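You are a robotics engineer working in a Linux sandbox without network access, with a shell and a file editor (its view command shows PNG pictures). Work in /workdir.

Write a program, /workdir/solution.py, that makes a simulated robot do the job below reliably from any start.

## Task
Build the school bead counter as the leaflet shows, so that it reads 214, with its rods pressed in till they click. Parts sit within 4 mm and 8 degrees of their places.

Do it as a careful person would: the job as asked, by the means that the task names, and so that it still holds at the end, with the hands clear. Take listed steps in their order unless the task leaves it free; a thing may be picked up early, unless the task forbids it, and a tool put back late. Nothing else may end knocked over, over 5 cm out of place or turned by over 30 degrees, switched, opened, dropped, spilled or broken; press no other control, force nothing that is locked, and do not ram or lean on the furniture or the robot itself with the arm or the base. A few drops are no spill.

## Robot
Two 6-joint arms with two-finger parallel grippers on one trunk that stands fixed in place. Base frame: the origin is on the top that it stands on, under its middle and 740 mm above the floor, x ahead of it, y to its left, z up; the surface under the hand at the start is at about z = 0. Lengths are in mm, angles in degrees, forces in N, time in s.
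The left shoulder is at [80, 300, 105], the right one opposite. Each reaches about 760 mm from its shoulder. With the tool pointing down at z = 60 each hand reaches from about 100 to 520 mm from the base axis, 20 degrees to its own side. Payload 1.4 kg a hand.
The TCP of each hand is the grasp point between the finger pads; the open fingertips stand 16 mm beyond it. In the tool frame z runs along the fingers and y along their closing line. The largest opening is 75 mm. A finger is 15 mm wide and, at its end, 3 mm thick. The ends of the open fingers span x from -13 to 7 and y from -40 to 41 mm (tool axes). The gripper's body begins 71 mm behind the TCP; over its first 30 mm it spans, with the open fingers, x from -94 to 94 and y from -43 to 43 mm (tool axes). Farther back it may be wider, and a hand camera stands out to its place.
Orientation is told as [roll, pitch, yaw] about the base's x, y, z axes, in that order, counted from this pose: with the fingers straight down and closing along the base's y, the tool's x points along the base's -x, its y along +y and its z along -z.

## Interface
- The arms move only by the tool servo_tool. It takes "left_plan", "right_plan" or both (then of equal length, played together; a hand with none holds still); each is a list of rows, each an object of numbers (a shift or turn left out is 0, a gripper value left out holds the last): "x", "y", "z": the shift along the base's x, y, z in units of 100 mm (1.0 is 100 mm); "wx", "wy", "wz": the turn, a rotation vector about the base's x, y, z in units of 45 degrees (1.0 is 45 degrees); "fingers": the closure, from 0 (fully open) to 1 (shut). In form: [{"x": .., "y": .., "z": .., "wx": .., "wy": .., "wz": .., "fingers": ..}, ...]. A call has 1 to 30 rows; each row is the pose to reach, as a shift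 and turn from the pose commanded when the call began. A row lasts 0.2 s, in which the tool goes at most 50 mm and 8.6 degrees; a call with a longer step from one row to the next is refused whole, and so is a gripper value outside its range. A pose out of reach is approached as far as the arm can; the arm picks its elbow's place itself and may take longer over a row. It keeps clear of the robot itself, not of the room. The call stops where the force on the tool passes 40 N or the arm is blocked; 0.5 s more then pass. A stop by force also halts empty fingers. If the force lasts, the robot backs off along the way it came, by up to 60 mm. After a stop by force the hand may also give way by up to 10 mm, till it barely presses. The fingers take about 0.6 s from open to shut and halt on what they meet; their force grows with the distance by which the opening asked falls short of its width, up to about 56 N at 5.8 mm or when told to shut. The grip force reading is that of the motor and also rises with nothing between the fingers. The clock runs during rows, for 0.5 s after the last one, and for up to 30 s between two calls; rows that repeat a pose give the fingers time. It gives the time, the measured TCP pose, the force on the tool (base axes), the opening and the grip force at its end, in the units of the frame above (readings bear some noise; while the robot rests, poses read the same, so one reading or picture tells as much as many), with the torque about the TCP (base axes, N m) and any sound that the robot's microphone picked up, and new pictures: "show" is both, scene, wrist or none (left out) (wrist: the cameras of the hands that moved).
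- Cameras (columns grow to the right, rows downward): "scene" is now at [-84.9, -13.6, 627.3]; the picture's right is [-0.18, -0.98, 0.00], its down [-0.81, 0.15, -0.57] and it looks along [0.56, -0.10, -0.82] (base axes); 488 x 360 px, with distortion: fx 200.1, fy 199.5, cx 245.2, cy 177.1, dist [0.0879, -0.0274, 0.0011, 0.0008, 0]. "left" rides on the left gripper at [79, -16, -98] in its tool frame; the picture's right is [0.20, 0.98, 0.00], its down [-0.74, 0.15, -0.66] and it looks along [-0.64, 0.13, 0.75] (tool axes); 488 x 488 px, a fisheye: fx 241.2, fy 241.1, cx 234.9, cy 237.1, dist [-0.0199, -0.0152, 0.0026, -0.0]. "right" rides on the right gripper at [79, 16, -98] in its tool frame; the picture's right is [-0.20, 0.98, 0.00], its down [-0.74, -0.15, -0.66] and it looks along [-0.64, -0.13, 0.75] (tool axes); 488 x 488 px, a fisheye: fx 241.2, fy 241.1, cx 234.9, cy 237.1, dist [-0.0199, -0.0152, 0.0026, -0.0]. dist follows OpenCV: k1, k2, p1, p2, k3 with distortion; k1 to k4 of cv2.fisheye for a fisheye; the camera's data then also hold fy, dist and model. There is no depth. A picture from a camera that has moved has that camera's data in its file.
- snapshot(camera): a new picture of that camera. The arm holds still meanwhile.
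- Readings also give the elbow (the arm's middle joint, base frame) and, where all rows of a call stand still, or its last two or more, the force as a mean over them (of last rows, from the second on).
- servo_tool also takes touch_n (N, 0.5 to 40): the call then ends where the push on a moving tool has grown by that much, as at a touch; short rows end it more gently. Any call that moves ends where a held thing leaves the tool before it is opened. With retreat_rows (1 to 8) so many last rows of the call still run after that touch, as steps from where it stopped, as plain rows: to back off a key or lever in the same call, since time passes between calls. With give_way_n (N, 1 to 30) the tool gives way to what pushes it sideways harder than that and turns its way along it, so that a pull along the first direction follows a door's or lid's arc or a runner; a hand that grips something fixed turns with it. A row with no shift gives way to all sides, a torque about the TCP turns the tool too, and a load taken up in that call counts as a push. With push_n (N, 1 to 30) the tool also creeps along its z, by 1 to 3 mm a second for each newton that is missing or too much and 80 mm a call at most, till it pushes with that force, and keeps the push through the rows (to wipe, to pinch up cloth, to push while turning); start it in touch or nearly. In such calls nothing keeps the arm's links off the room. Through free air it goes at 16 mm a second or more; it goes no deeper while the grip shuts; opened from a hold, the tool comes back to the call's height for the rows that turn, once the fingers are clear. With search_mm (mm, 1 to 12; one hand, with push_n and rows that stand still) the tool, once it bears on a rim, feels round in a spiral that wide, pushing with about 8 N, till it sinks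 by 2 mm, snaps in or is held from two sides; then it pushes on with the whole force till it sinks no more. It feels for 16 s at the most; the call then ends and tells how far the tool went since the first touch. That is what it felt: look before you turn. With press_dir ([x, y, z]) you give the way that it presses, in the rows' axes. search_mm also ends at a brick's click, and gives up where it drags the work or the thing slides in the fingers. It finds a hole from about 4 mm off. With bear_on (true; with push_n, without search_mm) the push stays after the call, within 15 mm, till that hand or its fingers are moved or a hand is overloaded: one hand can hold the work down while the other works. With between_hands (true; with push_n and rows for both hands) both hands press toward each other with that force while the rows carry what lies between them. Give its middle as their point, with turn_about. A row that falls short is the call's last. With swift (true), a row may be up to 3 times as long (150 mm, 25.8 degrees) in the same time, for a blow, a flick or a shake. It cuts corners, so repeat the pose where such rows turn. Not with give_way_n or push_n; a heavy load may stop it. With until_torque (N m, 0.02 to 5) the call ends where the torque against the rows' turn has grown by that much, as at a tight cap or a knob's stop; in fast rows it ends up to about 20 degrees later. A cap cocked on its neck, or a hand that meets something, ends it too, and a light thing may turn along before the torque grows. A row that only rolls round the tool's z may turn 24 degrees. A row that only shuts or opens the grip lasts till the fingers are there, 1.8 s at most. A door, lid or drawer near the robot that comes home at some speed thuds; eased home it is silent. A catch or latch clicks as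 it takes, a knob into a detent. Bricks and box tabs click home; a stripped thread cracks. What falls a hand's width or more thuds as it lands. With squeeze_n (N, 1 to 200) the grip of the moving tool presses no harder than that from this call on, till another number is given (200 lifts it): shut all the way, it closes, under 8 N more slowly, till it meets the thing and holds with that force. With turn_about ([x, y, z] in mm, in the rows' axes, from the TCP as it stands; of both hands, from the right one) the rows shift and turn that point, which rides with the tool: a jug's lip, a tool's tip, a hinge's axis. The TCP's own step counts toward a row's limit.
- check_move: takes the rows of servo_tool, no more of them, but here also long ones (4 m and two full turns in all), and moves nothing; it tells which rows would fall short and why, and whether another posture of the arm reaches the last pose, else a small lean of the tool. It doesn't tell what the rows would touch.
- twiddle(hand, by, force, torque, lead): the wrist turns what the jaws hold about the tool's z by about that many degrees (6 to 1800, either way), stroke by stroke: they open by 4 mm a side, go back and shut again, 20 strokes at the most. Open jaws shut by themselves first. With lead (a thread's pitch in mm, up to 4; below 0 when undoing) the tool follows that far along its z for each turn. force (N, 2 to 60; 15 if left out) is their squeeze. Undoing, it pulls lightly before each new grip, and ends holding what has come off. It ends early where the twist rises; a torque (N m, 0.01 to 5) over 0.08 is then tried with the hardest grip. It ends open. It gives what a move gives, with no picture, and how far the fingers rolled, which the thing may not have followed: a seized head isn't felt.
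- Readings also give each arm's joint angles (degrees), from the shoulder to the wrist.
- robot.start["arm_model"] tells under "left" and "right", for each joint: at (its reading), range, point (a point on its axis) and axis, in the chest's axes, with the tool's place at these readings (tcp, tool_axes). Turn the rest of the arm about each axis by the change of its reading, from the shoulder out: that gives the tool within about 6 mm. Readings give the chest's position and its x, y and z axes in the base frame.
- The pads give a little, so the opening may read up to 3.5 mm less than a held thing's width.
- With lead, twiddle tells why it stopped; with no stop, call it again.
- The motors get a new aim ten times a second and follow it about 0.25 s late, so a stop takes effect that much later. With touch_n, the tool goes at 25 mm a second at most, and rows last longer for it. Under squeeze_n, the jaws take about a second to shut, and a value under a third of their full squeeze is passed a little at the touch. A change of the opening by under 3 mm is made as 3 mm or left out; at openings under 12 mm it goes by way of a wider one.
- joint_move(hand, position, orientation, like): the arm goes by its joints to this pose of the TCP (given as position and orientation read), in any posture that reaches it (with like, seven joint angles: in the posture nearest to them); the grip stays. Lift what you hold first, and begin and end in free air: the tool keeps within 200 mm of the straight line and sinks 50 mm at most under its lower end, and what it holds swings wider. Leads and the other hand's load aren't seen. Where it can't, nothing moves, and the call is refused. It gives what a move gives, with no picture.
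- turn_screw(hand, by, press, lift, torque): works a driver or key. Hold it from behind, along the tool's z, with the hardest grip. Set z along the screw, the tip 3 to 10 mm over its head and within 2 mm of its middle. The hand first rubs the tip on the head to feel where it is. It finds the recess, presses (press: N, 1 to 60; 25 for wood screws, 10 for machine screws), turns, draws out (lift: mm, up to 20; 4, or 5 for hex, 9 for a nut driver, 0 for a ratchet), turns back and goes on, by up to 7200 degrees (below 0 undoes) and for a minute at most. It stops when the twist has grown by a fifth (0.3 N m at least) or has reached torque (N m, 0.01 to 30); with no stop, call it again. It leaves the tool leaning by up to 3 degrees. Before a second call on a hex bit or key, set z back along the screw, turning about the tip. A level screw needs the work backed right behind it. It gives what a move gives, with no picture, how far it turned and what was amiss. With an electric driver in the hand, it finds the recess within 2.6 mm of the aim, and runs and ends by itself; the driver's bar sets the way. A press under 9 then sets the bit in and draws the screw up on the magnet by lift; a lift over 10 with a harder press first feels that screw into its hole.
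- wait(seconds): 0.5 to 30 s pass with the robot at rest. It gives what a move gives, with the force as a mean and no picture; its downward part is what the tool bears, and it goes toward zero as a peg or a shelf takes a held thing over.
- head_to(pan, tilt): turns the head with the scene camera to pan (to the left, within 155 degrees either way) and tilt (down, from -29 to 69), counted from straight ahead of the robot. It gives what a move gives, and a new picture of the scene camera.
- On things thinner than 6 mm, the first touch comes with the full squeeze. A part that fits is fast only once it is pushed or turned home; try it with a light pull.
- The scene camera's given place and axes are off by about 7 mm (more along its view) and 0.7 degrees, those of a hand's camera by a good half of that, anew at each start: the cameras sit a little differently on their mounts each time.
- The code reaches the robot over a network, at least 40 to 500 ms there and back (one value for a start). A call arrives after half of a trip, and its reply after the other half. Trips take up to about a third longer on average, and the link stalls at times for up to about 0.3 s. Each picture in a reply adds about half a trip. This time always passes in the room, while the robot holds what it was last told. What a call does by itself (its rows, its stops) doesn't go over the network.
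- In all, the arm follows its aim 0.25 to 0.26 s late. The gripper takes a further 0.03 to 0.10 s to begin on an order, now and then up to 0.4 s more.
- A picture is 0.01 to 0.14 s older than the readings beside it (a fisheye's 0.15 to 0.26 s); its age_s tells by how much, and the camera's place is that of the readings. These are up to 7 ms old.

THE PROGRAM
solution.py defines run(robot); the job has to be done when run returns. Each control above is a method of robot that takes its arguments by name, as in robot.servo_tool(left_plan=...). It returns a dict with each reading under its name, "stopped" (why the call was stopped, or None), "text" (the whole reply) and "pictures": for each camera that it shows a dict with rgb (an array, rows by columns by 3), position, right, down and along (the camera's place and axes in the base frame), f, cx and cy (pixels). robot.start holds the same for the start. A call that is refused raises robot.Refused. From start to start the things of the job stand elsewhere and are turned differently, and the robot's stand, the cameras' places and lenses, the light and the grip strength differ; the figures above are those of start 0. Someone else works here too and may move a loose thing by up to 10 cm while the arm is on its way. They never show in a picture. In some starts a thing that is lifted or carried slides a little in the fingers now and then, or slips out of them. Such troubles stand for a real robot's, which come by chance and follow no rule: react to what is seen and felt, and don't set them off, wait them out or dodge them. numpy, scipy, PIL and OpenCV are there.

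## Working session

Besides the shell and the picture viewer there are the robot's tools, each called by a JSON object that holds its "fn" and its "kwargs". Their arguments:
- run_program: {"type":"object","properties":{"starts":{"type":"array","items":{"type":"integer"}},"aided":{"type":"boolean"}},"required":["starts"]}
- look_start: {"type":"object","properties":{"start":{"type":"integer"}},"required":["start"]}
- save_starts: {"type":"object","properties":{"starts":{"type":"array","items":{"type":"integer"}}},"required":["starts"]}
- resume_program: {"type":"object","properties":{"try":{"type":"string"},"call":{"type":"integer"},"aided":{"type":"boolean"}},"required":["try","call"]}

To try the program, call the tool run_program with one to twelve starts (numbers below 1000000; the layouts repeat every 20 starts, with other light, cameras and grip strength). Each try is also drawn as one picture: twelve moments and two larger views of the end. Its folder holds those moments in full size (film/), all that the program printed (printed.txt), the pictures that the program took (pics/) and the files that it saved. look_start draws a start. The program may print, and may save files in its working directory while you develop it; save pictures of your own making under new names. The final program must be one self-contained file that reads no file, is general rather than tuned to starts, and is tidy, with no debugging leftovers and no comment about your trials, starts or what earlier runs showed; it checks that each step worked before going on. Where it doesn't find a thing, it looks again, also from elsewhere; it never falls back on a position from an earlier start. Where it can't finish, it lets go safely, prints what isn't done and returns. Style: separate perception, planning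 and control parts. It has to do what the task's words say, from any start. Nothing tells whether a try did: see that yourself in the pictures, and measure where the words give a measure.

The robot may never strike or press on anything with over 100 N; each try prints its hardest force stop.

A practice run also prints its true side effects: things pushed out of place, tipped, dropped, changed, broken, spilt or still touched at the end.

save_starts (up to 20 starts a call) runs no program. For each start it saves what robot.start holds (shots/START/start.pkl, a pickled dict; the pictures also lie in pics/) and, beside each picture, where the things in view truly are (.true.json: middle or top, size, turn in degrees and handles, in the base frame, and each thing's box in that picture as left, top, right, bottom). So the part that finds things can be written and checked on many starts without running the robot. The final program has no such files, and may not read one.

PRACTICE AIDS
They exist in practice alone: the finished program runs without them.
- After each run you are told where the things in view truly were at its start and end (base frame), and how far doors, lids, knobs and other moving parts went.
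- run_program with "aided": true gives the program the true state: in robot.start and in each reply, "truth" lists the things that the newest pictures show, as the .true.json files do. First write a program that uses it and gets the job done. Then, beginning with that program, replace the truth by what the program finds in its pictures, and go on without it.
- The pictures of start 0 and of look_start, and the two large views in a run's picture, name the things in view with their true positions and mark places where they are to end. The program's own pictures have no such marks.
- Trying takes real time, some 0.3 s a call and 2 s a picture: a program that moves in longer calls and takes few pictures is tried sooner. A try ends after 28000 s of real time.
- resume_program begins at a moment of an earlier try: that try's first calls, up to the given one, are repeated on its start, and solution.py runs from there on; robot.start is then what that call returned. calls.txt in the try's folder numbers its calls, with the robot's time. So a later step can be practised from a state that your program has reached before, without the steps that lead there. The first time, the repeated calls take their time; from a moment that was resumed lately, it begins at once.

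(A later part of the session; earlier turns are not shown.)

```bash
cd /workdir; awk -F'[][ ]' '$2>=84 && $2<=165' runs/019_start73/trace.txt | sed -E 's/(r!?[0-9]+ ){6,}/r.. /g' | cut -c1-330; echo; awk -F'[][ ]' '$2>=26 && $2<=110' runs/019_start74/trace.txt | sed -E 's/(r!?[0-9]+ ){6,}/r.. /g' | cut -c1-300
```

```text
[84 157s] grasped 8.6 [ 8.2  0.  44. ] [-13.2   0.  -55.8]
[85 157s] chosen Stance r [ 240. -246.  150.] L13 d-5 m15 26.2 None rejected 0
[86 158s] PRINT FAULT rod lift [ 315.5 -487.8  145. ]
[88 161s] PRINT pressing in a rod: fault
[92 163s] overview [('B', [287.0, -206.0]), ('bt', [263.0, 50.0]), ('rt', [271.0, -435.0]), ('RL', [235.0, -404.0]), ('R', [200.0, 181.0]), ('R', [235.0, 0.0]), ('Y', [235.0, 48.0]), ('G', [297.0, 184.0]), ('G', [166.0, 71.0]), ('G', [292.0, -24.0]), ('G', [291.0, 25.0])]
[93 168s] lookout r [ 275. -459.  214.] L19 d-0 m9 at [ 315.8 -487.5    9. ]
[94 168s] look rt99/H99 RL!30 RL!30 r.. | r [ 315.8 -487.5    9. ] e[ 19.8 -24.5 -86. ] tilt 90 roll 0 lost True true ([296.0, -463.0, 95.0], 22, [23.0, 167.0])
[95 171s] lookout r [ 194. -452.  217.] L20 d1 m7 at [ 225.8 -487.5    9. ]
[96 171s] look rt94/H99 RL!30 RL!42 r.. | r [ 315.8 -487.5    9. ] e[ 19.8 -24.5 -86. ] tilt 90 roll 0 lost True true ([296.0, -463.0, 95.0], 22, [23.0, 167.0])
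[97 175s] lookout r [ 310. -471.  214.] L20 d-34 m7 at [ 330. -520.    0.]
[98 175s] look rt95/H97 RL!30 RL!30 r.. | r [ 315.8 -487.5    9. ] e[ 19.8 -24.5 -86. ] tilt 90 roll 0 lost True true ([296.0, -463.0, 95.0], 22, [23.0, 167.0])
[99 179s] lookout r [ 282. -344.  215.] L20 d0 m8 at [ 330. -350.    0.]
[100 179s] look B99/r92/r94 rt99/H97 RL!30 RL!30 r70 r!12 r!19 r!27 r70 | r [ 314.4 -486.1   80.8] e[ 18.4 -23.1 -14.2]
[101 179s] chosen Grip r [ 313. -486.  125.] L12 d40 m20 73.0 [10.0] rejected 0
[101 179s] PICK rod r [ 313. -486.  125.] L12 d40 m20 o 34
[104 185s] look B99/r82 rt65/H93/r!10 RL!30 RL!30 | rt [ 270.5 -434.3    6.5] e[ 3.5 -1.3 -8.5]
[107 188s] look B99 rt63/H94/r!3 RL!30 RL!30 | rt [ 270.6 -434.2    6.5] e[ 3.6 -1.2 -8.5]
[112 194s] PRINT pressing in a rod: the fingers have missed the rod
[116 197s] overview [('B', [286.0, -206.0]), ('bt', [263.0, 50.0]), ('rt', [271.0, -434.0]), ('RL', [235.0, -404.0]), ('R', [200.0, 182.0]), ('R', [235.0, 0.0]), ('Y', [234.0, 49.0]), ('G', [297.0, 184.0]), ('G', [166.0, 71.0]), ('G', [291.0, -23.0]), ('G', [291.0, 25.0])]
[117 201s] lookout r [ 267. -482.  216.] L19 d35 m6 at [ 316.2 -487.7    9. ]
[118 201s] look B99 rt96/H97 RL!30 RL!30 r!8 r!20 r!21 | r [ 316.2 -487.7    9. ] e[ 20.2 -24.7 -86. ] tilt 90 roll 0 lost True true ([296.0, -463.0, 95.0], 22, [23.0, 167.0])
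[119 207s] lookout r [ 215. -440.  217.] L28 d-37 m7 at [ 226.2 -487.7    9. ]
[120 207s] look rt98/H97 RL!30 RL!30 r.. | r [ 371.7 -564.8    8.7] e[  75.7 -101.8  -86.3] tilt 87 roll 0 lost False true ([296.0, -463.0, 95.0], 22, [23.0, 167.0])
[122 215s] lookout r [ 271. -571.  215.] L34 d57 m8 at [ 371.7 -564.8    8.7]
[123 215s] look rt80/H97 RL!30 RL!30 r.. | r [ 371.5 -564.6    8.7] e[  75.5 -101.6  -86.3] tilt 87 roll 0 lost True true ([296.0, -463.0, 95.0], 22, [23.0, 167.0])
[123 215s] PRINT pressing in a rod: the rod isn't to be found
[127 219s] overview [('B', [286.0, -206.0]), ('bt', [263.0, 51.0]), ('rt', [270.0, -434.0]), ('RL', [237.0, -434.0]), ('R', [200.0, 182.0]), ('R', [235.0, 1.0]), ('Y', [234.0, 49.0]), ('G', [297.0, 184.0]), ('G', [166.0, 72.0]), ('G', [291.0, -23.0]), ('G', [291.0, 25.0])]
[128 226s] lookout r [ 332. -532.  215.] L20 d0 m9 at [ 371.5 -564.6    8.7]
[129 226s] look rt99/H96 RL99 r!24 r!31 r!8 r!12 | r [ 371.4 -564.6    8.7] e[  75.4 -101.6  -86.3] tilt 87 roll 0 lost True true ([296.0, -463.0, 95.0], 22, [23.0, 167.0])
[130 229s] lookout r [ 250. -526.  215.] L20 d-0 m11 at [ 281.5 -564.6    8.7]
[131 229s] look rt98/H96 RL98 r.. | r [ 371.5 -564.7    8.7] e[  75.5 -101.7  -86.3] tilt 87 roll 0 lost True true ([296.0, -463.0, 95.0], 22, [23.0, 167.0])
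[132 233s] lookout r [ 283. -502.  215.] L34 d17 m26 at [ 330. -520.    0.]
[133 233s] look rt98/H96 RL94 r.. | r [ 371.6 -564.7    8.7] e[  75.6 -101.7  -86.3] tilt 87 roll 0 lost True true ([296.0, -463.0, 95.0], 22, [23.0, 167.0])
[134 236s] lookout r [ 151. -474.  216.] L21 d0 m7 at [ 170. -520.    0.]
[135 236s] look rt86/H98 RL99 r!12 r!16 r!11 | r [ 371.4 -564.6    8.7] e[  75.4 -101.6  -86.3] tilt 87 roll 0 lost True true ([296.0, -463.0, 95.0], 22, [23.0, 167.0])
[136 240s] lookout r [ 280. -367.  216.] L20 d36 m5 at [ 330. -350.    0.]
[137 240s] look B99/r99/r99 rt95/H97 RL99 r!10 r!21 r!4 r!16 R99 G98 | r [ 371.4 -564.2    8.7] e[  75.4 -101.2  -86.3] tilt 87 roll 0 lost True true ([296.0, -463.0, 95.0], 22, [23.0, 167.0])
[138 245s] lookout r [ 171. -349.  216.] L34 d1 m7 at [ 170. -350.    0.]
[139 245s] look B98/r91/r91 rt80/H99 RL97 r.. | r [ 371.6 -564.5    8.6] e[  75.6 -101.5  -86.4] tilt 87 roll 0 lost True true ([296.0, -463.0, 95.0], 22, [23.0, 167.0])
[140 250s] lookout r [ 279. -190.  214.] L20 d-18 m8 at [ 330. -180.    0.]
[141 250s] look B99/r89/r98 bt99 rt94/H99 RL99 r82 r!28 r!13 r!16 r82 R99 Y99 G99 G99 G99 | r [ 310.2 -487.6   80.9] e[ 14.2 -24.6 -14.1]
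[142 250s] chosen Grip r [ 308. -486.  125.] L12 d-49 m21 72.6 [10.0] rejected 0
[142 250s] PICK rod r [ 308. -486.  125.] L12 d-49 m21 o 34
[145 258s] look rt!59/H97/r!7 rt!58/H97/r!6 rt!59/H97/r!8 RL90 | rt [ 270.  -434.3    6.5] e[ 3.  -1.3 -8.5]
[145 258s] PRINT pressing in a rod: the rod tray isn't where it was
[149 262s] overview [('B', [286.0, -206.0]), ('bt', [262.0, 50.0]), ('rt', [274.0, -435.0]), ('RL', [238.0, -437.0]), ('R', [199.0, 182.0]), ('R', [234.0, 0.0]), ('Y', [234.0, 49.0]), ('G', [296.0, 184.0]), ('G', [165.0, 72.0]), ('G', [291.0, -23.0]), ('G', [290.0, 25.0])]
[150 268s] lookout r [ 251. -392.  214.] L27 d-37 m7 at [ 274.  -435.1    6.5]
[151 268s] look rt93/H99/r68 RL99 | rt [ 270.  -434.1    6.5] e[ 3.  -1.1 -8.5]
[152 268s] chosen Grip r [ 307. -489.  125.] L14 d11 m24 69.1 [10.0] rejected 0
[152 268s] PICK rod r [ 307. -489.  125.] L14 d11 m24 o 34
[155 274s] look rt69/H99/r!16 RL97 | rt [ 269.9 -434.1    6.5] e[ 2.9 -1.1 -8.5]
[157 276s] look rt68/H99/r!14 RL97 | rt [ 270.2 -434.1    6.5] e[ 3.2 -1.1 -8.5]
[160 280s] PRINT pressing in a rod: the fingers have missed the rod
[164 283s] overview [('B', [286.0, -206.0]), ('bt', [262.0, 50.0]), ('rt', [270.0, -434.0]), ('RL', [239.0, -437.0]), ('R', [199.0, 182.0]), ('R', [234.0, 1.0]), ('Y', [234.0, 49.0]), ('G', [296.0, 184.0]), ('G', [165.0, 72.0]), ('G', [291.0, -23.0]), ('G', [290.0, 25.0])]
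[165 286s] lookout r [ 218. -454.  214.] L20 d22 m7 at [ 310.4 -488.2    9. ]

[26 53s] chosen Stance r [268. -89. 150.] L13 d2 m22 26.3 None rejected 0
[27 55s] PRINT FAULT rod lift [ 298.7 -346.5  143.7]
[29 58s] PRINT pressing in a rod: fault
[33 60s] overview [('B', [272.0, -148.0]), ('bt', [255.0, 93.0]), ('rt', [262.0, -402.0]), ('RL', [231.0, -403.0]), ('R', [228.0, 141.0]), ('R', [227.0, 45.0]), ('Y', [172.0, 170.0]), ('G', [283.0, 116.0]), ('G', [284.0, 165.0]), ('G', [283.0, 68.0]), ('G', [282.0, 21.0])]
[34 63s] lookout r [ 249. -338.  215.] L19 d0 m10 at [ 299.3 -346.8    9. ]
[35 63s] look B99 rt93/H95/r88/r79 RL98 r.. | r [ 316.9 -365.8    9.2] e[  7.9 -10.8 -25.8] tilt 89 roll 0 lost False true ([309.0, -355.0, 35.0], 90, [29.0, 41.0])
[36 69s] lookout r [ 291. -322.  214.] L34 d-54 m9 at [ 316.9 -365.8    9.2]
[37 69s] look rt97/H97/r96/r92 RL97 r!31 r67 | r [ 326.2 -374.8    5.5] e[ 17.2 -19.8 -29.5] tilt 86 roll 0 lost False true ([309.0, -355.0, 35.0], 90, [29.0, 41.0])
[38 69s] chosen Grip r [ 376. -359.   19.] L-14 d28 m20 70.2 [10.0] rejected 0
[38 69s] PICK rod r [ 376. -359.   19.] L-14 d28 m20 o 34
[42 80s] look B94 rt94/H99/r81/r87 RL94 r!11 r81 | r [ 313.3 -356.     5.5] e[  4.3  -1.  -29.5] tilt 89 roll 0 lost False true ([309.0, -355.0, 35.0], 90, [29.0, 41.0])
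[42 80s] PRINT pressing in a rod: the rod lies otherwise than planned
[46 85s] chosen Grip r [ 365. -343.   20.] L-17 d22 m18 62.0 [10.0] rejected 0
[46 85s] PICK rod r [ 365. -343.   20.] L-17 d22 m18 o 34
[49 91s] look B99 rt91/H93/r97/r74 RL95 r68 | r [ 315.4 -358.2    5.7] e[  6.4  -3.2 -29.3] tilt 88 roll 0 lost False true ([309.0, -355.0, 35.0], 90, [29.0, 41.0])
[51 94s] look B99 rt94/H96/r71/r83 RL91 r70 | r [ 314.6 -357.8    7.8] e[  5.6  -2.8 -27.2] tilt 87 roll 0 lost False true ([309.0, -355.0, 35.0], 90, [29.0, 41.0])
[53 97s] grasped 6.8 [45.1 -0.  28. ] [-54.4  -0.  -18.1]
[54 97s] chosen Stance r [262. -97. 157.] L72 d2 m22 26.2 None rejected 0
[57 105s] look r*78/t!31 r*76/t!31 bt99 G99 G94 G92 G99 | B [ 272.4 -148.1   15. ] e[-9.6 -7.1  0. ] | r [273.6 -91.3 157.8] e[12.6 13.7 16.8] held [-0.1 -0.6  0.9 -0.1 -1.2  0.2]
[61 110s] look r*72/t!23 r*79/t54 B81 bt88 R98 R99 G96 G86 G99 G95 | B [ 272.2 -148.1   15. ] e[-9.8 -7.1  0. ] | r [271.1 -88.7 123.1] e[12.1 14.3 16.1] held [ 0.3 -0.7  0.9 -0.1 -1.2  0.2]
[62 112s] lag 11.8 2.1 [ 2.1  0.9 11.6] F [-0.4  0.3  1.9]
[63 113s] lag 10.2 2.1 [1.6 1.9 9.9] F [-0.5 -0.5  2.2]
[63 113s] PRINT pressing in a rod: the right hand doesn't get to its place
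[67 116s] chosen Stance r [258. -91. 157.] L70 d-29 m30 22.6 None rejected 0
[69 120s] look r*57/t!31 r*71/t77 B!50 B!50 B!39 B!48 B!38 | B [ 272.2 -148.2   15. ] e[-9.8 -7.2  0. ] | r [265.  -91.4 162.8] e[19.   0.6 26.8] held [-8.  -1.3 -7.1 -0.   3.3 -0. ]
[69 120s] PRINT pressing in a rod: the base isn't where it was
[73 124s] overview [('B', [272.0, -148.0]), ('bt', [256.0, 93.0]), ('rt', [263.0, -403.0]), ('RL', [231.0, -404.0]), ('R', [228.0, 140.0]), ('R', [227.0, 45.0]), ('Y', [173.0, 170.0]), ('G', [283.0, 116.0]), ('G', [284.0, 164.0]), ('G', [283.0, 68.0]), ('G', [283.0, 20.0])]
[74 131s] lookout r [ 222. -153.  216.] L20 d-36 m8 at [ 272.2 -148.    15. ]
[75 131s] look r*68/t!8 r*73/t!31 B99 bt99 rt88/H95/r81/r71 RL99 R!41 R99 R99 G96 G94 G99 G99 | B [ 272.2 -147.6   15. ] e[-9.8 -6.6  0. ] | r [ 194.8 -159.6  184.4] e[29.8 -4.6 -3.6] held [-8.2 -1.2 -7.5 -0.1  3.7  0.2]
[76 131s] chosen Stance r [263. -96. 146.] L75 d18 m18 22.3 None rejected 0
[78 138s] look r*72/t!23 r*74/t!38 bt94 R96 G99 G94 G99 G93 | B [ 272.1 -147.5   15. ] e[-9.9 -6.5  0. ] | r [269.7 -87.8 165.1] e[ 4.7 15.2 29.1] held [-8.2 -1.3 -8.  -0.1  4.3  0.1]
[79 141s] lag 12.3 2.2 [-1.3  2.8 11.9] F [-0.1  0.2  3.2]
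[80 142s] lag 11.5 3.0 [ 0.3  3.7 10.9] F [-2.4 -0.9  5.5]
[80 142s] PRINT pressing in a rod: the right hand doesn't get to its place
[84 145s] chosen Stance r [260. -92. 146.] L76 d-13 m17 21.3 None rejected 0
[86 150s] look r*79/t!46 r*79/t77 bt94 | B [ 272.1 -147.5   15. ] e[-9.9 -6.5  0. ] | r [271.3 -89.9 165.3] e[17.3  7.1 29.3] held [-8.5 -1.1 -7.8 -0.1  4.2  0.2]
[87 152s] lag 11.5 2.1 [ 1.2  1.4 11.3] F [ 0.8 -0.6  0.6]
[88 153s] lag 11.2 2.0 [ 0.4  4.  10.5] F [-1.3 -0.8  4.1]
[88 153s] PRINT pressing in a rod: the right hand doesn't get to its place
[92 156s] chosen Stance r [268. -98. 145.] L76 d49 m15 19.2 None rejected 0
[95 166s] look r*55/t69 bt88 R99 R85 Y67 G!35 G!30 G!21 G!27 | B [ 272.1 -147.6   15. ] e[-9.9 -6.6  0. ] | r [269.2 -88.  166. ] e[-9.8 28.  30. ] held [-9.5 -1.3 -7.9 -0.1  4.3  0.1]
[96 169s] lag 12.2 2.2 [-2.2  2.9 11.7] F [-0.6 -0.3  4.3]
[97 171s] lag 11.6 2.5 [-1.2  3.7 10.9] F [-0.3 -0.5  7.4]
[97 171s] PRINT pressing in a rod: the right hand doesn't get to its place
[101 174s] chosen Stance r [258. -87. 144.] L76 d-44 m20 19.0 None rejected 0
[104 184s] look r*79/t54 | B [ 272.1 -147.6   15. ] e[-9.9 -6.6  0. ] | r [267.8 -88.9 166.9] e[28.8 -6.9 29.9] held [-9.1 -1.7 -8.1  0.   4.7 -0.3]
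[106 186s] look r*71/t!46 r*72/t!15 B88 | B [ 272.3 -148.    15. ] e[-9.7 -7.   0. ] | r [269.5 -87.3 124.7] e[28.5 -7.3 29.7] held [-8.7 -1.8 -7.8  0.1  4.6 -0.4]
[109 190s] look r*69/t!46 r*65/t!46 B!47 B87 rt!50/r50 rt65/r65 | B [ 272.3 -148.9   15. ] e[-9.7 -7.9  0. ] | r [270.2 -91.4 107.6] e[28.2 -8.4 28.6] held [-8.6 -1.9 -7.3  0.1  4.3 -0.6]
```

```bash
cd /workdir; awk -F'[][ ]' '$2>=205 && $2<=250' runs/019_start70/trace.txt | cut -c1-260; echo; awk -F'[][ ]' '$2>=350 && $2<=402' runs/019_start75/trace.txt | cut -c1-260
```

```text
[205 360s] look G*96 B94/r78/r90/Y99 bt99 G94 G94 | B [ 248.6 -184.9   15. ] e[ 2.6 -2.9  0. ] | G [ 308.2 -188.8  191.4] e[ 3.2 -3.8 -0.6] held [-0.5  0.1 -0.4 -0.  -0.1  0. ]
[205 360s] PRINT FAULT green bead near [ 308.2 -188.8  191.4]
[207 365s] PRINT threading a green bead: fault
[211 368s] overview [('B', [249.0, -185.0]), ('bt', [219.0, 48.0]), ('rt', [220.0, -425.0]), ('RL', [188.0, -424.0]), ('G', [193.0, 183.0]), ('G', [247.0, 71.0]), ('G', [247.0, 23.0])]
[212 372s] lookout r [ 382. -245.  217.] L20 d0 m11 at [ 432.1 -239.3    6.5]
[213 372s] look B77/r69 G!0 G99 G99 | G [ 307.3 -188.8  160.4] e[ 3.3 -3.8  0.4] seat [ 1.5 -1.2  0.4  9.8 23.6  0. ]
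[214 372s] chosen Grip r [ 300. -190.  172.] L24 d30 m34 81.3 [10.0] rejected 0
[214 372s] PICK green bead r [ 300. -190.  172.] L24 d30 m34 o 50
[216 377s] look B96/r94/r89/Y68/G96 bt99 G99 G96 | B [ 249. -185.   15.] e[ 3. -3.  0.]
[218 380s] look B98/r92/r94/Y73/G98 bt99 G99 G99 | B [ 249.  -184.9   15. ] e[ 3.  -2.9  0. ]
[221 385s] grasped 32.1 [-0.1 -0.  13.5] [-19.4  -0.  -53.9]
[222 388s] push 0 rest [34.9  7.2 53.9] F [-4.2 -2.9 20. ] w 32.1
[226 393s] look B!45/r86/r67/Y!7/G99 B!54/r87/r64/Y!19/G99 B!39/r61/r!39/r!44/R!0/R!0/Y!0/G!5 B!35/r46/r!42/r!43/R!0/R!0/Y!0/G!0 B!36/r!40/r!41/r45/R!0/R!0/Y!0/G!0 bt99 G99 G99 | G [ 308.8 -190.    36.5] e[-5.2  2.  -0.5] seat [0. 0. 0. 0. 0. 0.]
[227 401s] lookout r [ 260. -197.  214.] L19 d-18 m8 at [ 308.8 -190.    36.5]
[228 401s] look B!42/r79/r60/r70/R!6/R!10/Y!19/G!12 B74/r63/r69/r82/R85/R!25/Y52/G!42 bt97 rt99/H99 RL99 G98 G96 | G [ 316.6 -195.7   36.6] e[ 2.6 -3.7 -0.4] seat [-0.4 -0.3  0.1  0.  -0.   0. ]
[229 407s] lookout r [ 275. -226.  216.] L20 d18 m8 at [ 316.6 -195.7   36.6]
[230 407s] look B97/r88/r89/r93/R71/Y90/G99 bt99 rt99/H99 G98 G96 | G [ 316.7 -195.7   36.6] e[ 2.7 -3.7 -0.4] seat [-0.2 -0.5  0.1  0.   0.   0. ]
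[230 407s] == threading a green bead
[231 407s] chosen Grip r [243.  20.  23.] L25 d-15 m60 80.3 [10.0] rejected 0
[231 407s] PICK green bead r [243.  20.  23.] L25 d-15 m60 o 50
[234 416s] look bt99 G99 G94 G96 | G [246.9  23.2  10.5] e[ 5.9 -2.8 -0.5]
[236 419s] look bt97 G92 G86 G83 | G [246.9  23.1  10.5] e[ 5.9 -2.9 -0.5]
[239 424s] grasped 32.1 [ 0.8  0.  12.7] [-24.2  -0.  -51.9]
[240 424s] chosen Stance r [ 311. -197.  178.] L25 d-18 m24 25.0 None rejected 0
[243 431s] look G*98 B99/r94/r96/Y93/G99 rt99/H99 | B [ 256.9 -201.2   15. ] e[ 2.9 -3.2  0. ] | G [ 314.6 -193.3  191.3] e[ 3.6 -4.3  0.3] held [-0.4  0.1 -0.2 -0.   0.1  0. ]
[246 434s] look G*99 B99/r85/r94/Y95/G99 rt99/H99 | B [ 256.9 -201.1   15. ] e[ 2.9 -3.1  0. ] | G [ 315.1 -197.5  185.3] e[ 3.1 -3.5  0.3] held [-0.4  0.1 -0.3 -0.   0.1  0. ]
[249 438s] look G*98 B99/r82/r95/Y95/G99 rt99/H99 | B [ 257.  -200.8   15. ] e[ 3.  -2.8  0. ] | G [ 315.4 -195.7  170.9] e[ 3.4 -3.7 -0.1] held [-0.4  0.1 -0.2 -0.1 -0.   0. ]

[350 510s] grasped 25.2 [23.9  0.   4.7] [-19.6  -0.  -53.8]
[351 510s] chosen Stance r [265. -92. 182.] L20 d-51 m11 22.8 None rejected 0
[351 510s] PRINT FAULT side
[351 510s] PUT DOWN [array([ 220., -180.,    9.]), array([160.,  80.,   9.]), array([ 220., -200.,    9.]), array([ 280., -200.,    9.])]
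[351 510s] chosen NoneType None None None rejected 0
[351 510s] chosen NoneType None None None rejected 0
[351 510s] chosen NoneType None None None rejected 0
[352 510s] chosen Stance r [ 301. -212.   29.] L20 d-20 m15 -4.5 None rejected 0
[357 526s] look RL*99 B93/r89/r79/R88/Y96 bt99 | RL [ 282.1 -201.4   59.5] e[ 3.1 -3.4  0.5] held [-0.5 -0.  -0.   0.  -0.4 -0.2]
[359 528s] push 0 rest [-0.8 -0.1  3.9] F [-0.7 -0.5  3.4] w 25.2
[364 535s] look B92/r80/r92/r58/R95/R99/Y88/G99 bt98 rt!30/H76 rt99/H99 RL!38 RL99 | RL [ 282.1 -186.1    9. ] e[ 5.1 -7.1  0. ]
[364 535s] PRINT setting the rail on: fault
[368 538s] overview [('B', [244.0, -89.0]), ('bt', [269.0, 97.0]), ('rt', [267.0, -410.0])]
[370 548s] lookout r [ 231. -208.  214.] L19 d-0 m6 at [ 278.1 -183.2    9. ]
[371 548s] look B98/r89/r82/r96/R99/R99/Y99/G90/G99 bt99 rt86/H99 RL!33 RL99 RL99 RL99 RL!34 RL!34 RL!30 RL!32 RL!32 RL!34 RL!24 RL!23 RL!23 RL!34 RL!42 RL!34 RL!21 RL!21 RL!23 RL99 | RL [ 280.3 -183.2    9. ] e[ 3.3 -4.2  0. ] tilt 0 roll 0 lost False true ([
[372 553s] lookout r [ 254. -225.  215.] L34 d37 m12 at [ 280.3 -183.2    9. ]
[373 553s] look B94/r69/r93/r63/R99/R99/Y99/G99/G99 rt99 RL99 | RL [ 280.5 -183.1    9. ] e[ 3.5 -4.1  0. ] tilt 0 roll 0 lost False true ([277.0, -179.0, 9.0], 0, [0.0, 18.0])
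[374 553s] chosen Grip r [ 301. -183.   22.] L20 d-26 m43 78.3 [10.0] rejected 0
[374 553s] PICK rail r [ 301. -183.   22.] L20 d-26 m43 o 50
[377 562s] look B96/r93/r86/R99/R99/Y69 rt99/H99 RL95 | RL [ 280.8 -183.2    9. ] e[ 3.8 -4.2  0. ] tilt 0 roll 0 lost False true ([277.0, -179.0, 9.0], 0, [0.0, 18.0])
[379 563s] look B99/r99/r99/R99/R91/Y67 rt99/H99 RL93 | RL [ 280.8 -183.1    9. ] e[ 3.8 -4.1  0. ] tilt 0 roll 0 lost False true ([277.0, -179.0, 9.0], 0, [0.0, 18.0])
[381 566s] grasped 25.2 [22.9  0.   4.1] [-19.8  -0.  -53.8]
[382 566s] chosen Stance r [265. -90. 181.] L20 d-51 m11 22.7 None rejected 0
[385 572s] look RL*96 B99/Y99 bt97 rt94/H99 | B [245.1 -89.2  15. ] e[ 5.1 -3.2  0. ] | RL [245.7 -88.4 194.7] e[ 5.7 -3.4 -0.3] held [ 0.4  0.3 -0.6  0.  -0.3 -0. ]
[387 573s] look RL*96 B99/Y92 bt99 rt95/H99 | B [245.  -89.4  15. ] e[ 5.  -3.4  0. ] | RL [245.1 -88.5 186.1] e[ 5.1 -3.5  0.1] held [ 0.4  0.4 -1.2  0.1 -0.1 -0. ]
[389 575s] look RL*92 B99 bt99 rt93/H99 | B [244.9 -89.6  15. ] e[ 4.9 -3.6  0. ] | RL [244.8 -89.1 174.1] e[ 4.8 -4.1  0.1] held [ 0.5  0.3 -1.2  0.2  0.2  0.1]
[391 578s] push 0 rest [-0.3 -0.3  3. ] F [0.8 0.  1.3] w 25.2
[391 578s] entered [ 0.2  0.2 -9. ]
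[392 579s] push 6.0 rest [-1.8 -0.4  0.2] F [ 0.2 -0.8  4.8] w 25.2
[396 582s] look B95/RL!30 bt99 rt95/H99 | RL [244.9 -88.9 160.3] e[ 6.9 -3.9  1.3] seat [-0.1 -0.4  1.3 -0.3 -1.8  1.5]
[398 590s] lookout r [ 236. -136.  214.] L20 d36 m6 at [244.9 -88.9 160.3]
[399 590s] look B99/RL99/r89/r90/r91/R99/R99/Y99/G99/G99 bt99 | RL [243.  -88.9 158.9] e[ 5.  -3.9 -0.1] seat [ 1.4 -0.2 -0.1 -0.3 -0.2  1.8]
[399 590s] PRINT The bead counter is built and reads 214.
[399 590s] == clearing the hands
```

```bash
cd /workdir; cat src/40_planning.py
```

```text
# ======================================================================================
# Planning
# ======================================================================================

CRUISE = 205.0
LEAST_MARGIN = 2.5


def spheres_along(start, end, radius, spacing):
    """Rows of x, y, z and radius."""
    count = int(np.ceil(np.linalg.norm(np.subtract(end, start)) / spacing)) + 1
    return np.c_[np.linspace(start, end, count), np.full(count, float(radius))]


def moved_spheres(pose, spheres):
    return np.c_[apply(pose, spheres[:, :3]), spheres[:, 3]]


@functools.lru_cache(maxsize=None)
def gripper_spheres(side, opening):
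    """Spheres that cover the fingers, their rack, the motors and the camera, in the tool's frame."""
    spheres = []
    for z, radius in ((14.3, 1.7), (9, 2.2), (3, 2.8), (-4, 3.4), (-13, 4.5), (-25, 7), (-40, 10), (-55, 12.5)):
        back = -7 - 0.92 * (16 - z)
        for y in (opening / 2 + radius, -opening / 2 - radius):
            spheres.append(spheres_along([5 - radius, y, z], [back + radius, y, z], radius, 2 * radius + 2))
    spheres += [spheres_along([-81, y, -69], [-8, y, -69], 13, 20) for y in (-30, -10, 10, 30)]
    spheres.append(spheres_along([-44, 0, -115], [-44, 0, -170], 40, 30))
    spheres.append(spheres_along([10, 0, -120], [70, 0, -120], 15, 15))
    spheres.append([[-95, 0, -172, 44], [86, 18 if side == "right" else -18, -112, 30]])
    return np.vstack(spheres)


def link_spheres(arm, pose):
    """Spheres that cover the upper arm, the forearm and the wrist."""
    points = arm.kinematics.chain(arm.kinematics.joints(pose))[1]
    return np.vstack([spheres_along(points[i], points[i + 1], radius, 35)[1:] for i, radius in ((1, 36), (2, 45), (3, 45))])


def part_spheres(part):
    """Spheres that about cover a part, in its own frame."""
    return spheres_along(-part.spine, part.spine, part.half[1], 2 * part.half[1])


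def clearance(spheres, solids, enough=30.0):
    """The least gap between spheres and solids, but no more than enough."""
    centres, radii = spheres[:, :3], spheres[:, 3]
    low, high = (centres - radii[:, None]).min(0), (centres + radii[:, None]).max(0)
    for solid in solids:
        middle = solid.pose[:3, 3]
        if np.linalg.norm(np.clip(middle, low, high) - middle) < np.linalg.norm(solid.half) + enough:
            enough = min(enough, (solid.distance(centres) - radii).min())
    return enough


def hold_at(lean, point, tool_point):
    """The pose in the tool's frame of a level part that has its point at tool_point."""
    axes = attitude(0, lean).T
    return frame(tool_point - axes @ point, axes)


def low_hold(lean, point, floor_gap):
    """The hold with the fingertips over this point of a part's underside, floor_gap above it."""
    x = np.clip(lean / 10 - 1, -4, 2)
    sink = max((corner - x) * np.sin(np.radians(lean)) for corner in (-7, 5))
    return hold_at(lean, point + (floor_gap + sink) * EZ, np.array([x, 0.0, 16.0]))


def is_toppled(part, pose):
    return isinstance(part, Rod) and float(pose[2, 2]) < 0.98


def ways_to_hold(part, at):
    """The holds that suit a part at this pose, each with its merit."""
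    if isinstance(part, Rod):
        from_above = [(hold_at(lean, (75 - depth) * EZ, -2 * EX), -0.5 * abs(lean - 12) - 0.2 * (depth - 30))
                      for lean in (9, 13, 17, 21, 25) for depth in (30, 42)]
        from_aside = [(hold_at(lean, (75 - depth) * EZ + sink * EX, [-7, 0, 16]), sink - 0.15 * lean - 0.05 * abs(depth - 30))
                      for lean in (50, 57, 64, 72, 80) for depth in (20, 45, 70) for sink in (3.7, 7.0)]
        return from_above + is_toppled(part, at) * from_aside
    if isinstance(part, Bead):
        return [(low_hold(lean, -part.half[2] * EZ, 2.5), -0.2 * abs(lean - 22))
                for lean in (-40, -25, -10, 5, 15, 20, 25, 30, 35, 40)]
    return [(low_hold(lean, np.array([x, 0.0, -part.half[2]]), 5.0), -0.08 * abs(lean - 18) - 0.07 * abs(x))
            for lean in (-35, -28, -20, -12, 0, 12, 20, 28, 35) for x in (0, -25, 25, -50, 50)]


def symmetries(part, at=np.eye(4)):
    """The turns that leave a part at this pose as it is."""
    spins = [flat_frame(np.zeros(3), spin) for spin in range(0, 360, 15 if part.is_round else 180)]
    return spins + is_toppled(part, at) * [spin @ END_OVER_END for spin in spins]


class Seat:
    """Where a part is to go: at a pose in a body's frame it just touches, and from there it sinks by depth."""
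    retreat = 0.0

    def __init__(self, body, local, depth=0.0, hole=None):
        self.body, self.local, self.depth, self.hole = body, local, depth, hole

    def pose(self, gap=0.0):
        return self.body.pose() @ self.local @ frame(gap * EZ)

    def gap(self, part):
        return apply(inverse(self.pose()), part.position())[2]

    def turns(self, part):
        """The ways in which a part may be turned at the seat, each with its cost."""
        return [(spin, 0.0) for spin in symmetries(part)]

    def rods(self):
        """The rods that a part touches on its way in."""
        return [self.body] if isinstance(self.body, Rod) else []


class RailSeat(Seat):
    """The rail's seat on the tops of the three rods, wherever these lean."""

    def __init__(self, base):
        super().__init__(base, None, Rail.SOCKET_DEPTH, 1)

    def pose(self, gap=0.0):
        tops = np.array([apply(rod.pose(), Rod.half[2] * EZ) for rod in self.rods()])
        return flat_frame(tops.mean(0) + (Rail.UPRIGHT[2] + gap) * EZ, bearing(tops[2] - tops[0]))

    def turns(self, rail):
        underside = -rail.half[2] * EZ
        return [(frame(underside, rotation(EX * tilt)) @ frame(-underside) @ spin, abs(tilt))
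                for spin in symmetries(rail) for tilt in (0, -3, 3, -6, 6) if not rail.roll]

    def rods(self):
        return self.body.rods


class TippingSeat(Seat):
    """Where an overturned rail is let go just over the table, so far tipped that it rolls toward its sockets."""
    retreat = 30.0

    def turns(self, rail):
        angle = bearing(rail.half[:0:-1]) + 15
        tips = [rotation(EX * sign * angle) for sign in (1, -1) if sign * rail.roll != 90]
        return [(spin @ frame((np.abs(tip[2]) @ rail.half - rail.half[2] + 9) * EZ, tip), 0.0)
                for spin in symmetries(rail) for tip in tips]


class Grip:
    """A way to pick a part up; it follows the part as more is learnt about its place."""
    depth = 0.0

    def __init__(self, arm, part, tool, opening, score):
        self.arm, self.part, self.tool, self.opening, self.score = arm, part, tool, opening, score

    def pose(self, gap=0.0):
        return shifted(self.part.pose() @ self.tool, gap * EZ)


class Drag(Grip):
    """A way to draw a bead along the table: the shut fingertips start just over its hole and go PRESS deeper."""
    TIP = np.array(list(itertools.product((-7.0, 5.0), (-3.2, 3.2), (16.0,))))
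    PRESS = 7.0

    def __init__(self, arm, bead, axes, way):
        heights = self.TIP @ axes[2]
        corner = self.TIP[heights < heights.min() + 1.5].mean(0)
        pose = frame(bead.position() + (bead.half[2] + 2.0) * EZ - axes @ corner, axes)
        super().__init__(arm, bead, inverse(bead.pose()) @ pose, 0, 0.0)
        self.way = way


class Stance:
    """A way to bring a held part to a seat; it follows both the seat and the part's place in the fingers."""

    def __init__(self, arm, seat, turn, score):
        self.arm, self.part, self.seat, self.depth, self.turn, self.score = arm, arm.load, seat, seat.depth, turn, score

    def pose(self, gap=0.0):
        return self.seat.pose(gap) @ self.turn @ inverse(self.part.local_pose())

    def end(self):
        """The middle of the part's underside, in the tool's frame."""
        return apply(inverse(self.arm.pose()), self.part.underside())


class Planner:
    """Offers grips, stances, lookouts and routes; it shuns poses like those that failed or have been looked from."""
    POLE = Solid(frame([5.0, 0.0, 0.0]), [50.0, 50.0, 700.0], True)
    TABLE = Solid(frame(-50 * EZ), [900.0, 900.0, 50.0])
    EYE = np.array([79.0, 0.0, -98.0])
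    LEAST_GAP = -1.0

    def __init__(self, scene, arms):
        self.scene, self.arms = scene, arms
        self.feet = {arm: [Solid(frame(arm.foot + z * EZ), [radius, radius, 50.0], True) for z, radius in ((0, 40), (100, 55))]
                     for arm in arms}
        self.fixtures = sum(self.feet.values(), [self.POLE])
        self.generator = np.random.default_rng(1)
        self.failed_at, self.looked_from = [], []

    @staticmethod
    def _dislike(arm, pose, history):
        gaps = [gap_between(pose, other) for owner, other in history if owner is arm]
        return sum(8 * max(0.0, 1 - distance / 80 - angle / 40) for distance, angle in gaps)

    def _room(self, arm, pose, opening, solids):
        """How far the gripper keeps from the robot, and the links from the robot and the solids."""
        gripper = moved_spheres(pose, gripper_spheres(arm.side, opening))
        foreign = [solid for solid in self.fixtures if solid not in self.feet[arm]]
        return min(clearance(gripper, self.fixtures), clearance(link_spheres(arm, pose), foreign + solids))

    # ---- Grips and stances

    def _rate(self, arm, part, pose, rise, opening, solids):
        """How good a pose is for gripping or releasing a part at the foot of a way up; -inf where it won't do."""
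        margin = arm.margin(pose)
        if margin >= LEAST_MARGIN:
            margin = min(margin, arm.margin(shifted(pose, rise * EZ)))
        if margin < LEAST_MARGIN:
            return -np.inf
        spheres = moved_spheres(pose, gripper_spheres(arm.side, opening))
        if np.min(spheres[:, 2] - spheres[:, 3]) < self.scene.floor(pose[:3, 3]):
            return -np.inf
        closing = [moved_spheres(pose, gripper_spheres(arm.side, width)) for width in np.arange(2 * part.half[1], opening, 6)]
        swept = np.vstack([spheres + [0, 0, height, 0] for height in (0, 4, 10, 20, 35, 55, 80, 110)] + closing)
        gap = clearance(swept[swept[:, 2] < CRUISE], solids, 10.0)
        room = self._room(arm, pose, opening, solids) if gap >= self.LEAST_GAP else 0.0
        dislike = self._dislike(arm, pose, self.failed_at)
        if room < 8 or dislike > 20:
            return -np.inf
        twist = np.abs(arm.kinematics.joints(pose)[4:]).sum()
        return min(margin, 9) + gap + 3 * min(gap - 3, 0) + room / 4 - twist / 18 - dislike

    def _turns(self, arm, part, hold, seat):
        """Yields the score and the turn of each way to bring a part, so held, to a seat."""
        solids, deepest = self.scene.obstacles(part), seat.pose(-seat.depth)
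        for turn, cost in seat.turns(part):
            score = self._rate(arm, part, deepest @ turn @ inverse(hold), seat.depth + 7, part.OPENINGS[-1], solids)
            if score > -np.inf:
                yield score - cost, turn

    def stances(self, arm, seat):
        """The ways to bring what an arm holds to the seat."""
        return [Stance(arm, seat, turn, score) for score, turn in self._turns(arm, arm.load, arm.load.local_pose(), seat)]

    def grips(self, part, seats, at=None):
        """Yields the grips on a part (as it lies, or at another pose) that can bring it to one of the seats."""
        at, solids = part.pose() if at is None else at, self.scene.obstacles(part)
        rise = 38.0 if isinstance(part, Rod) else 20.0
        for arm, (hold, merit) in itertools.product(self.arms, ways_to_hold(part, at)):
            onward = [score for seat in seats for score, _ in self._turns(arm, part, hold, seat)]
            for turn in symmetries(part, at) if onward else []:
                tool = turn @ inverse(hold)
                score, opening = max((self._rate(arm, part, at @ tool, rise, opening, solids) + 0.6 * opening, opening)
                                     for opening in part.OPENINGS)
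                if score > -np.inf:
                    yield Grip(arm, part, tool, opening, score + merit + max(onward) + 3.0 * (arm is self.arms[0]))

    def _ways_out(self, bead):
        """The few best straight ways along which a bead can slide to a roomier place."""
        def room(way):
            spheres = moved_spheres(shifted(bead.pose(), way), part_spheres(bead))
            return clearance(spheres, self.fixtures, 100.0) / 3 + clearance(spheres, solids, 20.0) - np.linalg.norm(way) / 15

        def is_free(way):
            gaps = [clearance(spheres_along(start, start + share * way, bead.half[0], 5.0), solids, 3.0) for share in (0, 1)]
            return gaps[1] > gaps[0] - 1 and 112 < start[0] + way[0] < 340

        start, solids = bead.position(), self.scene.obstacles(bead) + self.scene.hems
        ways = [length * direction(heading) for length in (25, 50, 75, 100) for heading in range(0, 360, 15)]
        return sorted((way for way in ways if room(way) > room(0 * way) + 3 and is_free(way)), key=room)[:-7:-1]

    def drags(self, part):
        """Yields ways to drag a bead out of a place that is too tight for a grip."""
        solids = self.scene.obstacles(part) + self.scene.hems + [self.TABLE]
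        attitudes = [attitude(heading, lean) @ rotation(EZ * roll)
                     for heading in range(0, 360, 20) for lean in (20, 32, 44) for roll in range(0, 360, 30)]
        for rank, way in enumerate(self._ways_out(part) if isinstance(part, Bead) else []):
            for arm, axes in itertools.product(self.arms, attitudes):
                drag = Drag(arm, part, axes, way)
                scores = (self._rate(arm, part, shifted(drag.pose(-4.0), share * way), 20.0, 0, solids) for share in (0, 0.5, 1))
                scores = list(itertools.takewhile(np.isfinite, scores))
                if len(scores) == 3:
                    drag.score = min(scores) - rank
                    yield drag

    def free_depth(self, stance, most):
        """How far, up to most, a stance can be followed down with the fingers open."""
        spheres = gripper_spheres(stance.arm.side, stance.part.OPENINGS[-1])
        depth, solids = stance.depth, self.scene.obstacles()
        while depth + 5 <= most:
            pose = stance.pose(-depth - 5)
            if clearance(np.vstack([moved_spheres(pose, spheres), link_spheres(stance.arm, pose)]), solids) < 6:
                break
            depth += 5
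        return depth

    # ---- Places to put a part down

    def resting_places(self, part):
        """Seats where a part can wait: free holes of the holder for a rod, else roomy spots on the table or in a tray."""
        scene = self.scene
        if isinstance(part, Rod):
            return [Seat(scene.holder, frame(scene.holder.mouth(hole) + Rod.half[2] * EZ), Holder.HOLE_DEPTH, hole)
                    for hole in scene.holder.holes_for(part)]
        solids, places = scene.obstacles(part) + scene.hems + self.fixtures, []
        for x, y, heading in itertools.product(range(120, 341, 20), range(-400, 301, 20), range(0, 1 if part.is_round else 180, 30)):
            pose = flat_frame([x, y, scene.floor([x, y, 0]) + part.half[2]], heading)
            room = clearance(moved_spheres(pose, part_spheres(part)), solids)
            if room > 10:
                places.append((np.hypot(x - 250, y / 2) - 4 * room, pose))
        seats = []
        for _, pose in sorted(places, key=lambda place: place[0]):
            if all(np.dot(gap_between(pose, seat.local), [1, 1]) > 55 for seat in seats):
                seats.append(Seat(scene.table, pose))
        return seats

    def relay_places(self, part, seat):
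        """A few resting places at which a part can be gripped anew so that it reaches the seat, or else be tipped over."""
        if part.roll:
            return [TippingSeat(place.body, place.local) for place in self.resting_places(part)[:24]]
        handy = (place for place in self.resting_places(part)[:15] if any(self.grips(part, [seat], place.pose(-place.depth))))
        return list(itertools.islice(handy, 4))

    # ---- Places to look from and to rest

    def lookouts(self, arm, target, facing=None):
        """Yields the score and the pose of views of a target, or of its side that faces a given way."""
        azimuth, solids = bearing(target - arm.foot), self.scene.obstacles()
        for turn, lean, back in itertools.product(range(-60, 61, 15), (20, 27, 34), (-40, 0, 50, 100, 160, 220)):
            position = target - back * direction(azimuth + turn)
            pose = frame([*position[:2], CRUISE + 10], attitude(azimuth + turn, lean))
            if arm.margin(pose) > 5 and self._room(arm, pose, WIDEST, solids) > 25:
                sight = apply(pose, self.EYE) - target
                score = -abs(back - 50) / 30 if facing is None else 7000 * (sight @ facing) / (sight @ sight)
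                yield score - abs(turn) / 25 - lean / 10 - self._dislike(arm, pose, self.failed_at + self.looked_from), pose

    @staticmethod
    def home(arm):
        azimuth = 40 * np.sign(arm.foot[1])
        return frame(arm.foot + 280 * direction(azimuth) + 230 * EZ, attitude(azimuth, 25))

    @staticmethod
    def search_points(near):
        """Points that cover the table, the nearest first."""
        points = [np.array([x, y, 0.0]) for x in (170, 330) for y in range(-520, 400, 170)]
        return sorted(points, key=lambda point: np.linalg.norm(point - near))

    # ---- Routes

    def column(self, arm, pose):
        """Poses from this one up to cruising height, leaning and moving outward as far as the wrist and the foot need."""
        def merit(option):
            return min(arm.margin(option), LEAST_MARGIN) + min(self._room(arm, option, WIDEST, []), room) / 3

        out, room = direction(bearing(pose[:3, 3] - arm.foot)), min(self._room(arm, pose, WIDEST, []), 15.0)
        poses, count = [pose], int(np.ceil((CRUISE - pose[2, 3]) / 18))
        for _ in range(count):
            position, axes = poses[-1][:3, 3] + (CRUISE - pose[2, 3]) / count * EZ, poses[-1][:3, :3]
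            options = [frame(position + reach * out, rotation(np.cross(out, EZ) * lean) @ axes)
                       for reach in ((0, 10, 20) if len(poses) > 1 else (0,)) for lean in range(8)]
            best = next((option for option in options if merit(option) > LEAST_MARGIN + room / 3 - 0.3), None)
            best = max(options, key=merit) if best is None else best
            if arm.margin(best) < min(1.0, arm.margin(pose)):
                break
            poses.append(best)
        return poses

    @staticmethod
    def leg(arm, start, goal, steps=None):
        """Poses from start to goal along a line that is straight in the joints."""
        a, b = arm.kinematics.joints(start), arm.kinematics.joints(goal)
        steps = steps or int(np.ceil(np.abs(b - a).max() / 4)) + 1
        return [arm.kinematics.chain(joints)[0] for joints in np.linspace(a, b, steps + 1)]

    def trial_route(self, arm, pose, leeway):
        """Readings along a rough way to a pose, with its last stretch also moved by leeway to each side."""
        column = self.column(arm, pose)
        way = self.leg(arm, self.column(arm, arm.pose())[-1], column[-1], 6) + column[-3:4:-2]
        stretch = [arm.reading_for(step) for step in column[4:2:-1] + [shifted(pose, 18 * EZ), pose]]
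        readings = [arm.reading_for(step) for step in way]
        for side, order in ((EX, 1), (EY, -1), (-EX, 1), (-EY, -1)):
            readings += [shifted(step, leeway * side) for step in stretch[::order]]
        readings += [shifted(pose, leeway * side) for side in (EX, EY, -EX, -EY)]
        return [reading for reading in readings if arm.kinematics.margin(arm.kinematics.joints(reading)) > 0.5]

    def ways_up(self, arm):
        """Yields the column over a hand, and then columns that begin with a step away from the arm's foot."""
        pose = arm.pose()
        yield self.column(arm, pose)
        for length, turn in itertools.product((15, 30), (0, 45, -45, 90, -90)):
            yield self.column(arm, shifted(pose, length * direction(bearing(pose[:3, 3] - arm.foot) + turn)))

    def _spheres(self, arm, pose):
        """Spheres round the gripper and its load, with the tool at this pose."""
        spheres = moved_spheres(pose, gripper_spheres(arm.side, round(arm.opening)))
        if arm.load:
            spheres = np.vstack([spheres, moved_spheres(pose @ arm.load.local_pose(), part_spheres(arm.load))])
        return spheres

    def _vias(self, arm, start, goal):
        """Poses high over the table by way of which a route may go."""
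        azimuths = sorted(bearing(pose[:3, 3] - arm.foot) for pose in (start, goal))
        farthest, vias = max(start[0, 3], goal[0, 3], 330.0) + 25, []
        for _ in range(150):
            azimuth, radius, z, lean = self.generator.uniform([azimuths[0] - 20, 150, CRUISE, 18],
                                                              [azimuths[1] + 20, 440, CRUISE + 45, 34])
            pose = frame(arm.foot + radius * direction(azimuth) + z * EZ, attitude(azimuth, lean))
            if pose[0, 3] < farthest and arm.margin(pose) > 5:
                vias.append(pose)
        return vias[:30]

    def cruise(self, arm, start, goal):
        """Legs of poses that lead from one high pose to another, or None."""
        other = next(other for other in self.arms if other is not arm)
        others = np.vstack([self._spheres(other, other.pose()), link_spheres(other, other.pose())])
        solids = self.scene.obstacles() + [self.POLE] + self.feet[other]
        nodes = [start, goal] + self._vias(arm, start, goal)
        joints = [arm.kinematics.joints(pose) for pose in nodes]
        lowest = min(CRUISE, start[2, 3], goal[2, 3]) - 32

        def room(poses):
            hand = np.vstack([self._spheres(arm, pose) for pose in poses])
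            spheres = np.vstack([hand] + [link_spheres(arm, pose) for pose in poses])
            large = spheres[spheres[:, 3] > 12]
            apart = np.linalg.norm(large[:, None, :3] - others[:, :3], axis=2) - large[:, 3:] - others[:, 3]
            return min(clearance(spheres, solids), clearance(hand, self.feet[arm]), apart.min() - 15,
                       min(pose[2, 3] for pose in poses) - lowest)

        def length(path):
            return sum(np.linalg.norm(joints[b] - joints[a]) + 15 for a, b in zip(path, path[1:]))

        leg_room = functools.lru_cache(maxsize=None)(lambda a, b: room(self.leg(arm, nodes[a], nodes[b])))
        paths = [(0, *vias, 1) for count in range(3) for vias in itertools.permutations(range(2, len(nodes)), count)]
        paths.sort(key=length)
        most = min(room([start]), room([goal]))
        for wanted in (min(22.0, most - 3), min(12.0, most - 8), min(4.0, most - 12)):
            for path in paths:
                if all(leg_room(a, b) > wanted for a, b in zip(path, path[1:])):
                    return [self.leg(arm, nodes[a], nodes[b])[1:] for a, b in zip(path, path[1:])]
        return None
```

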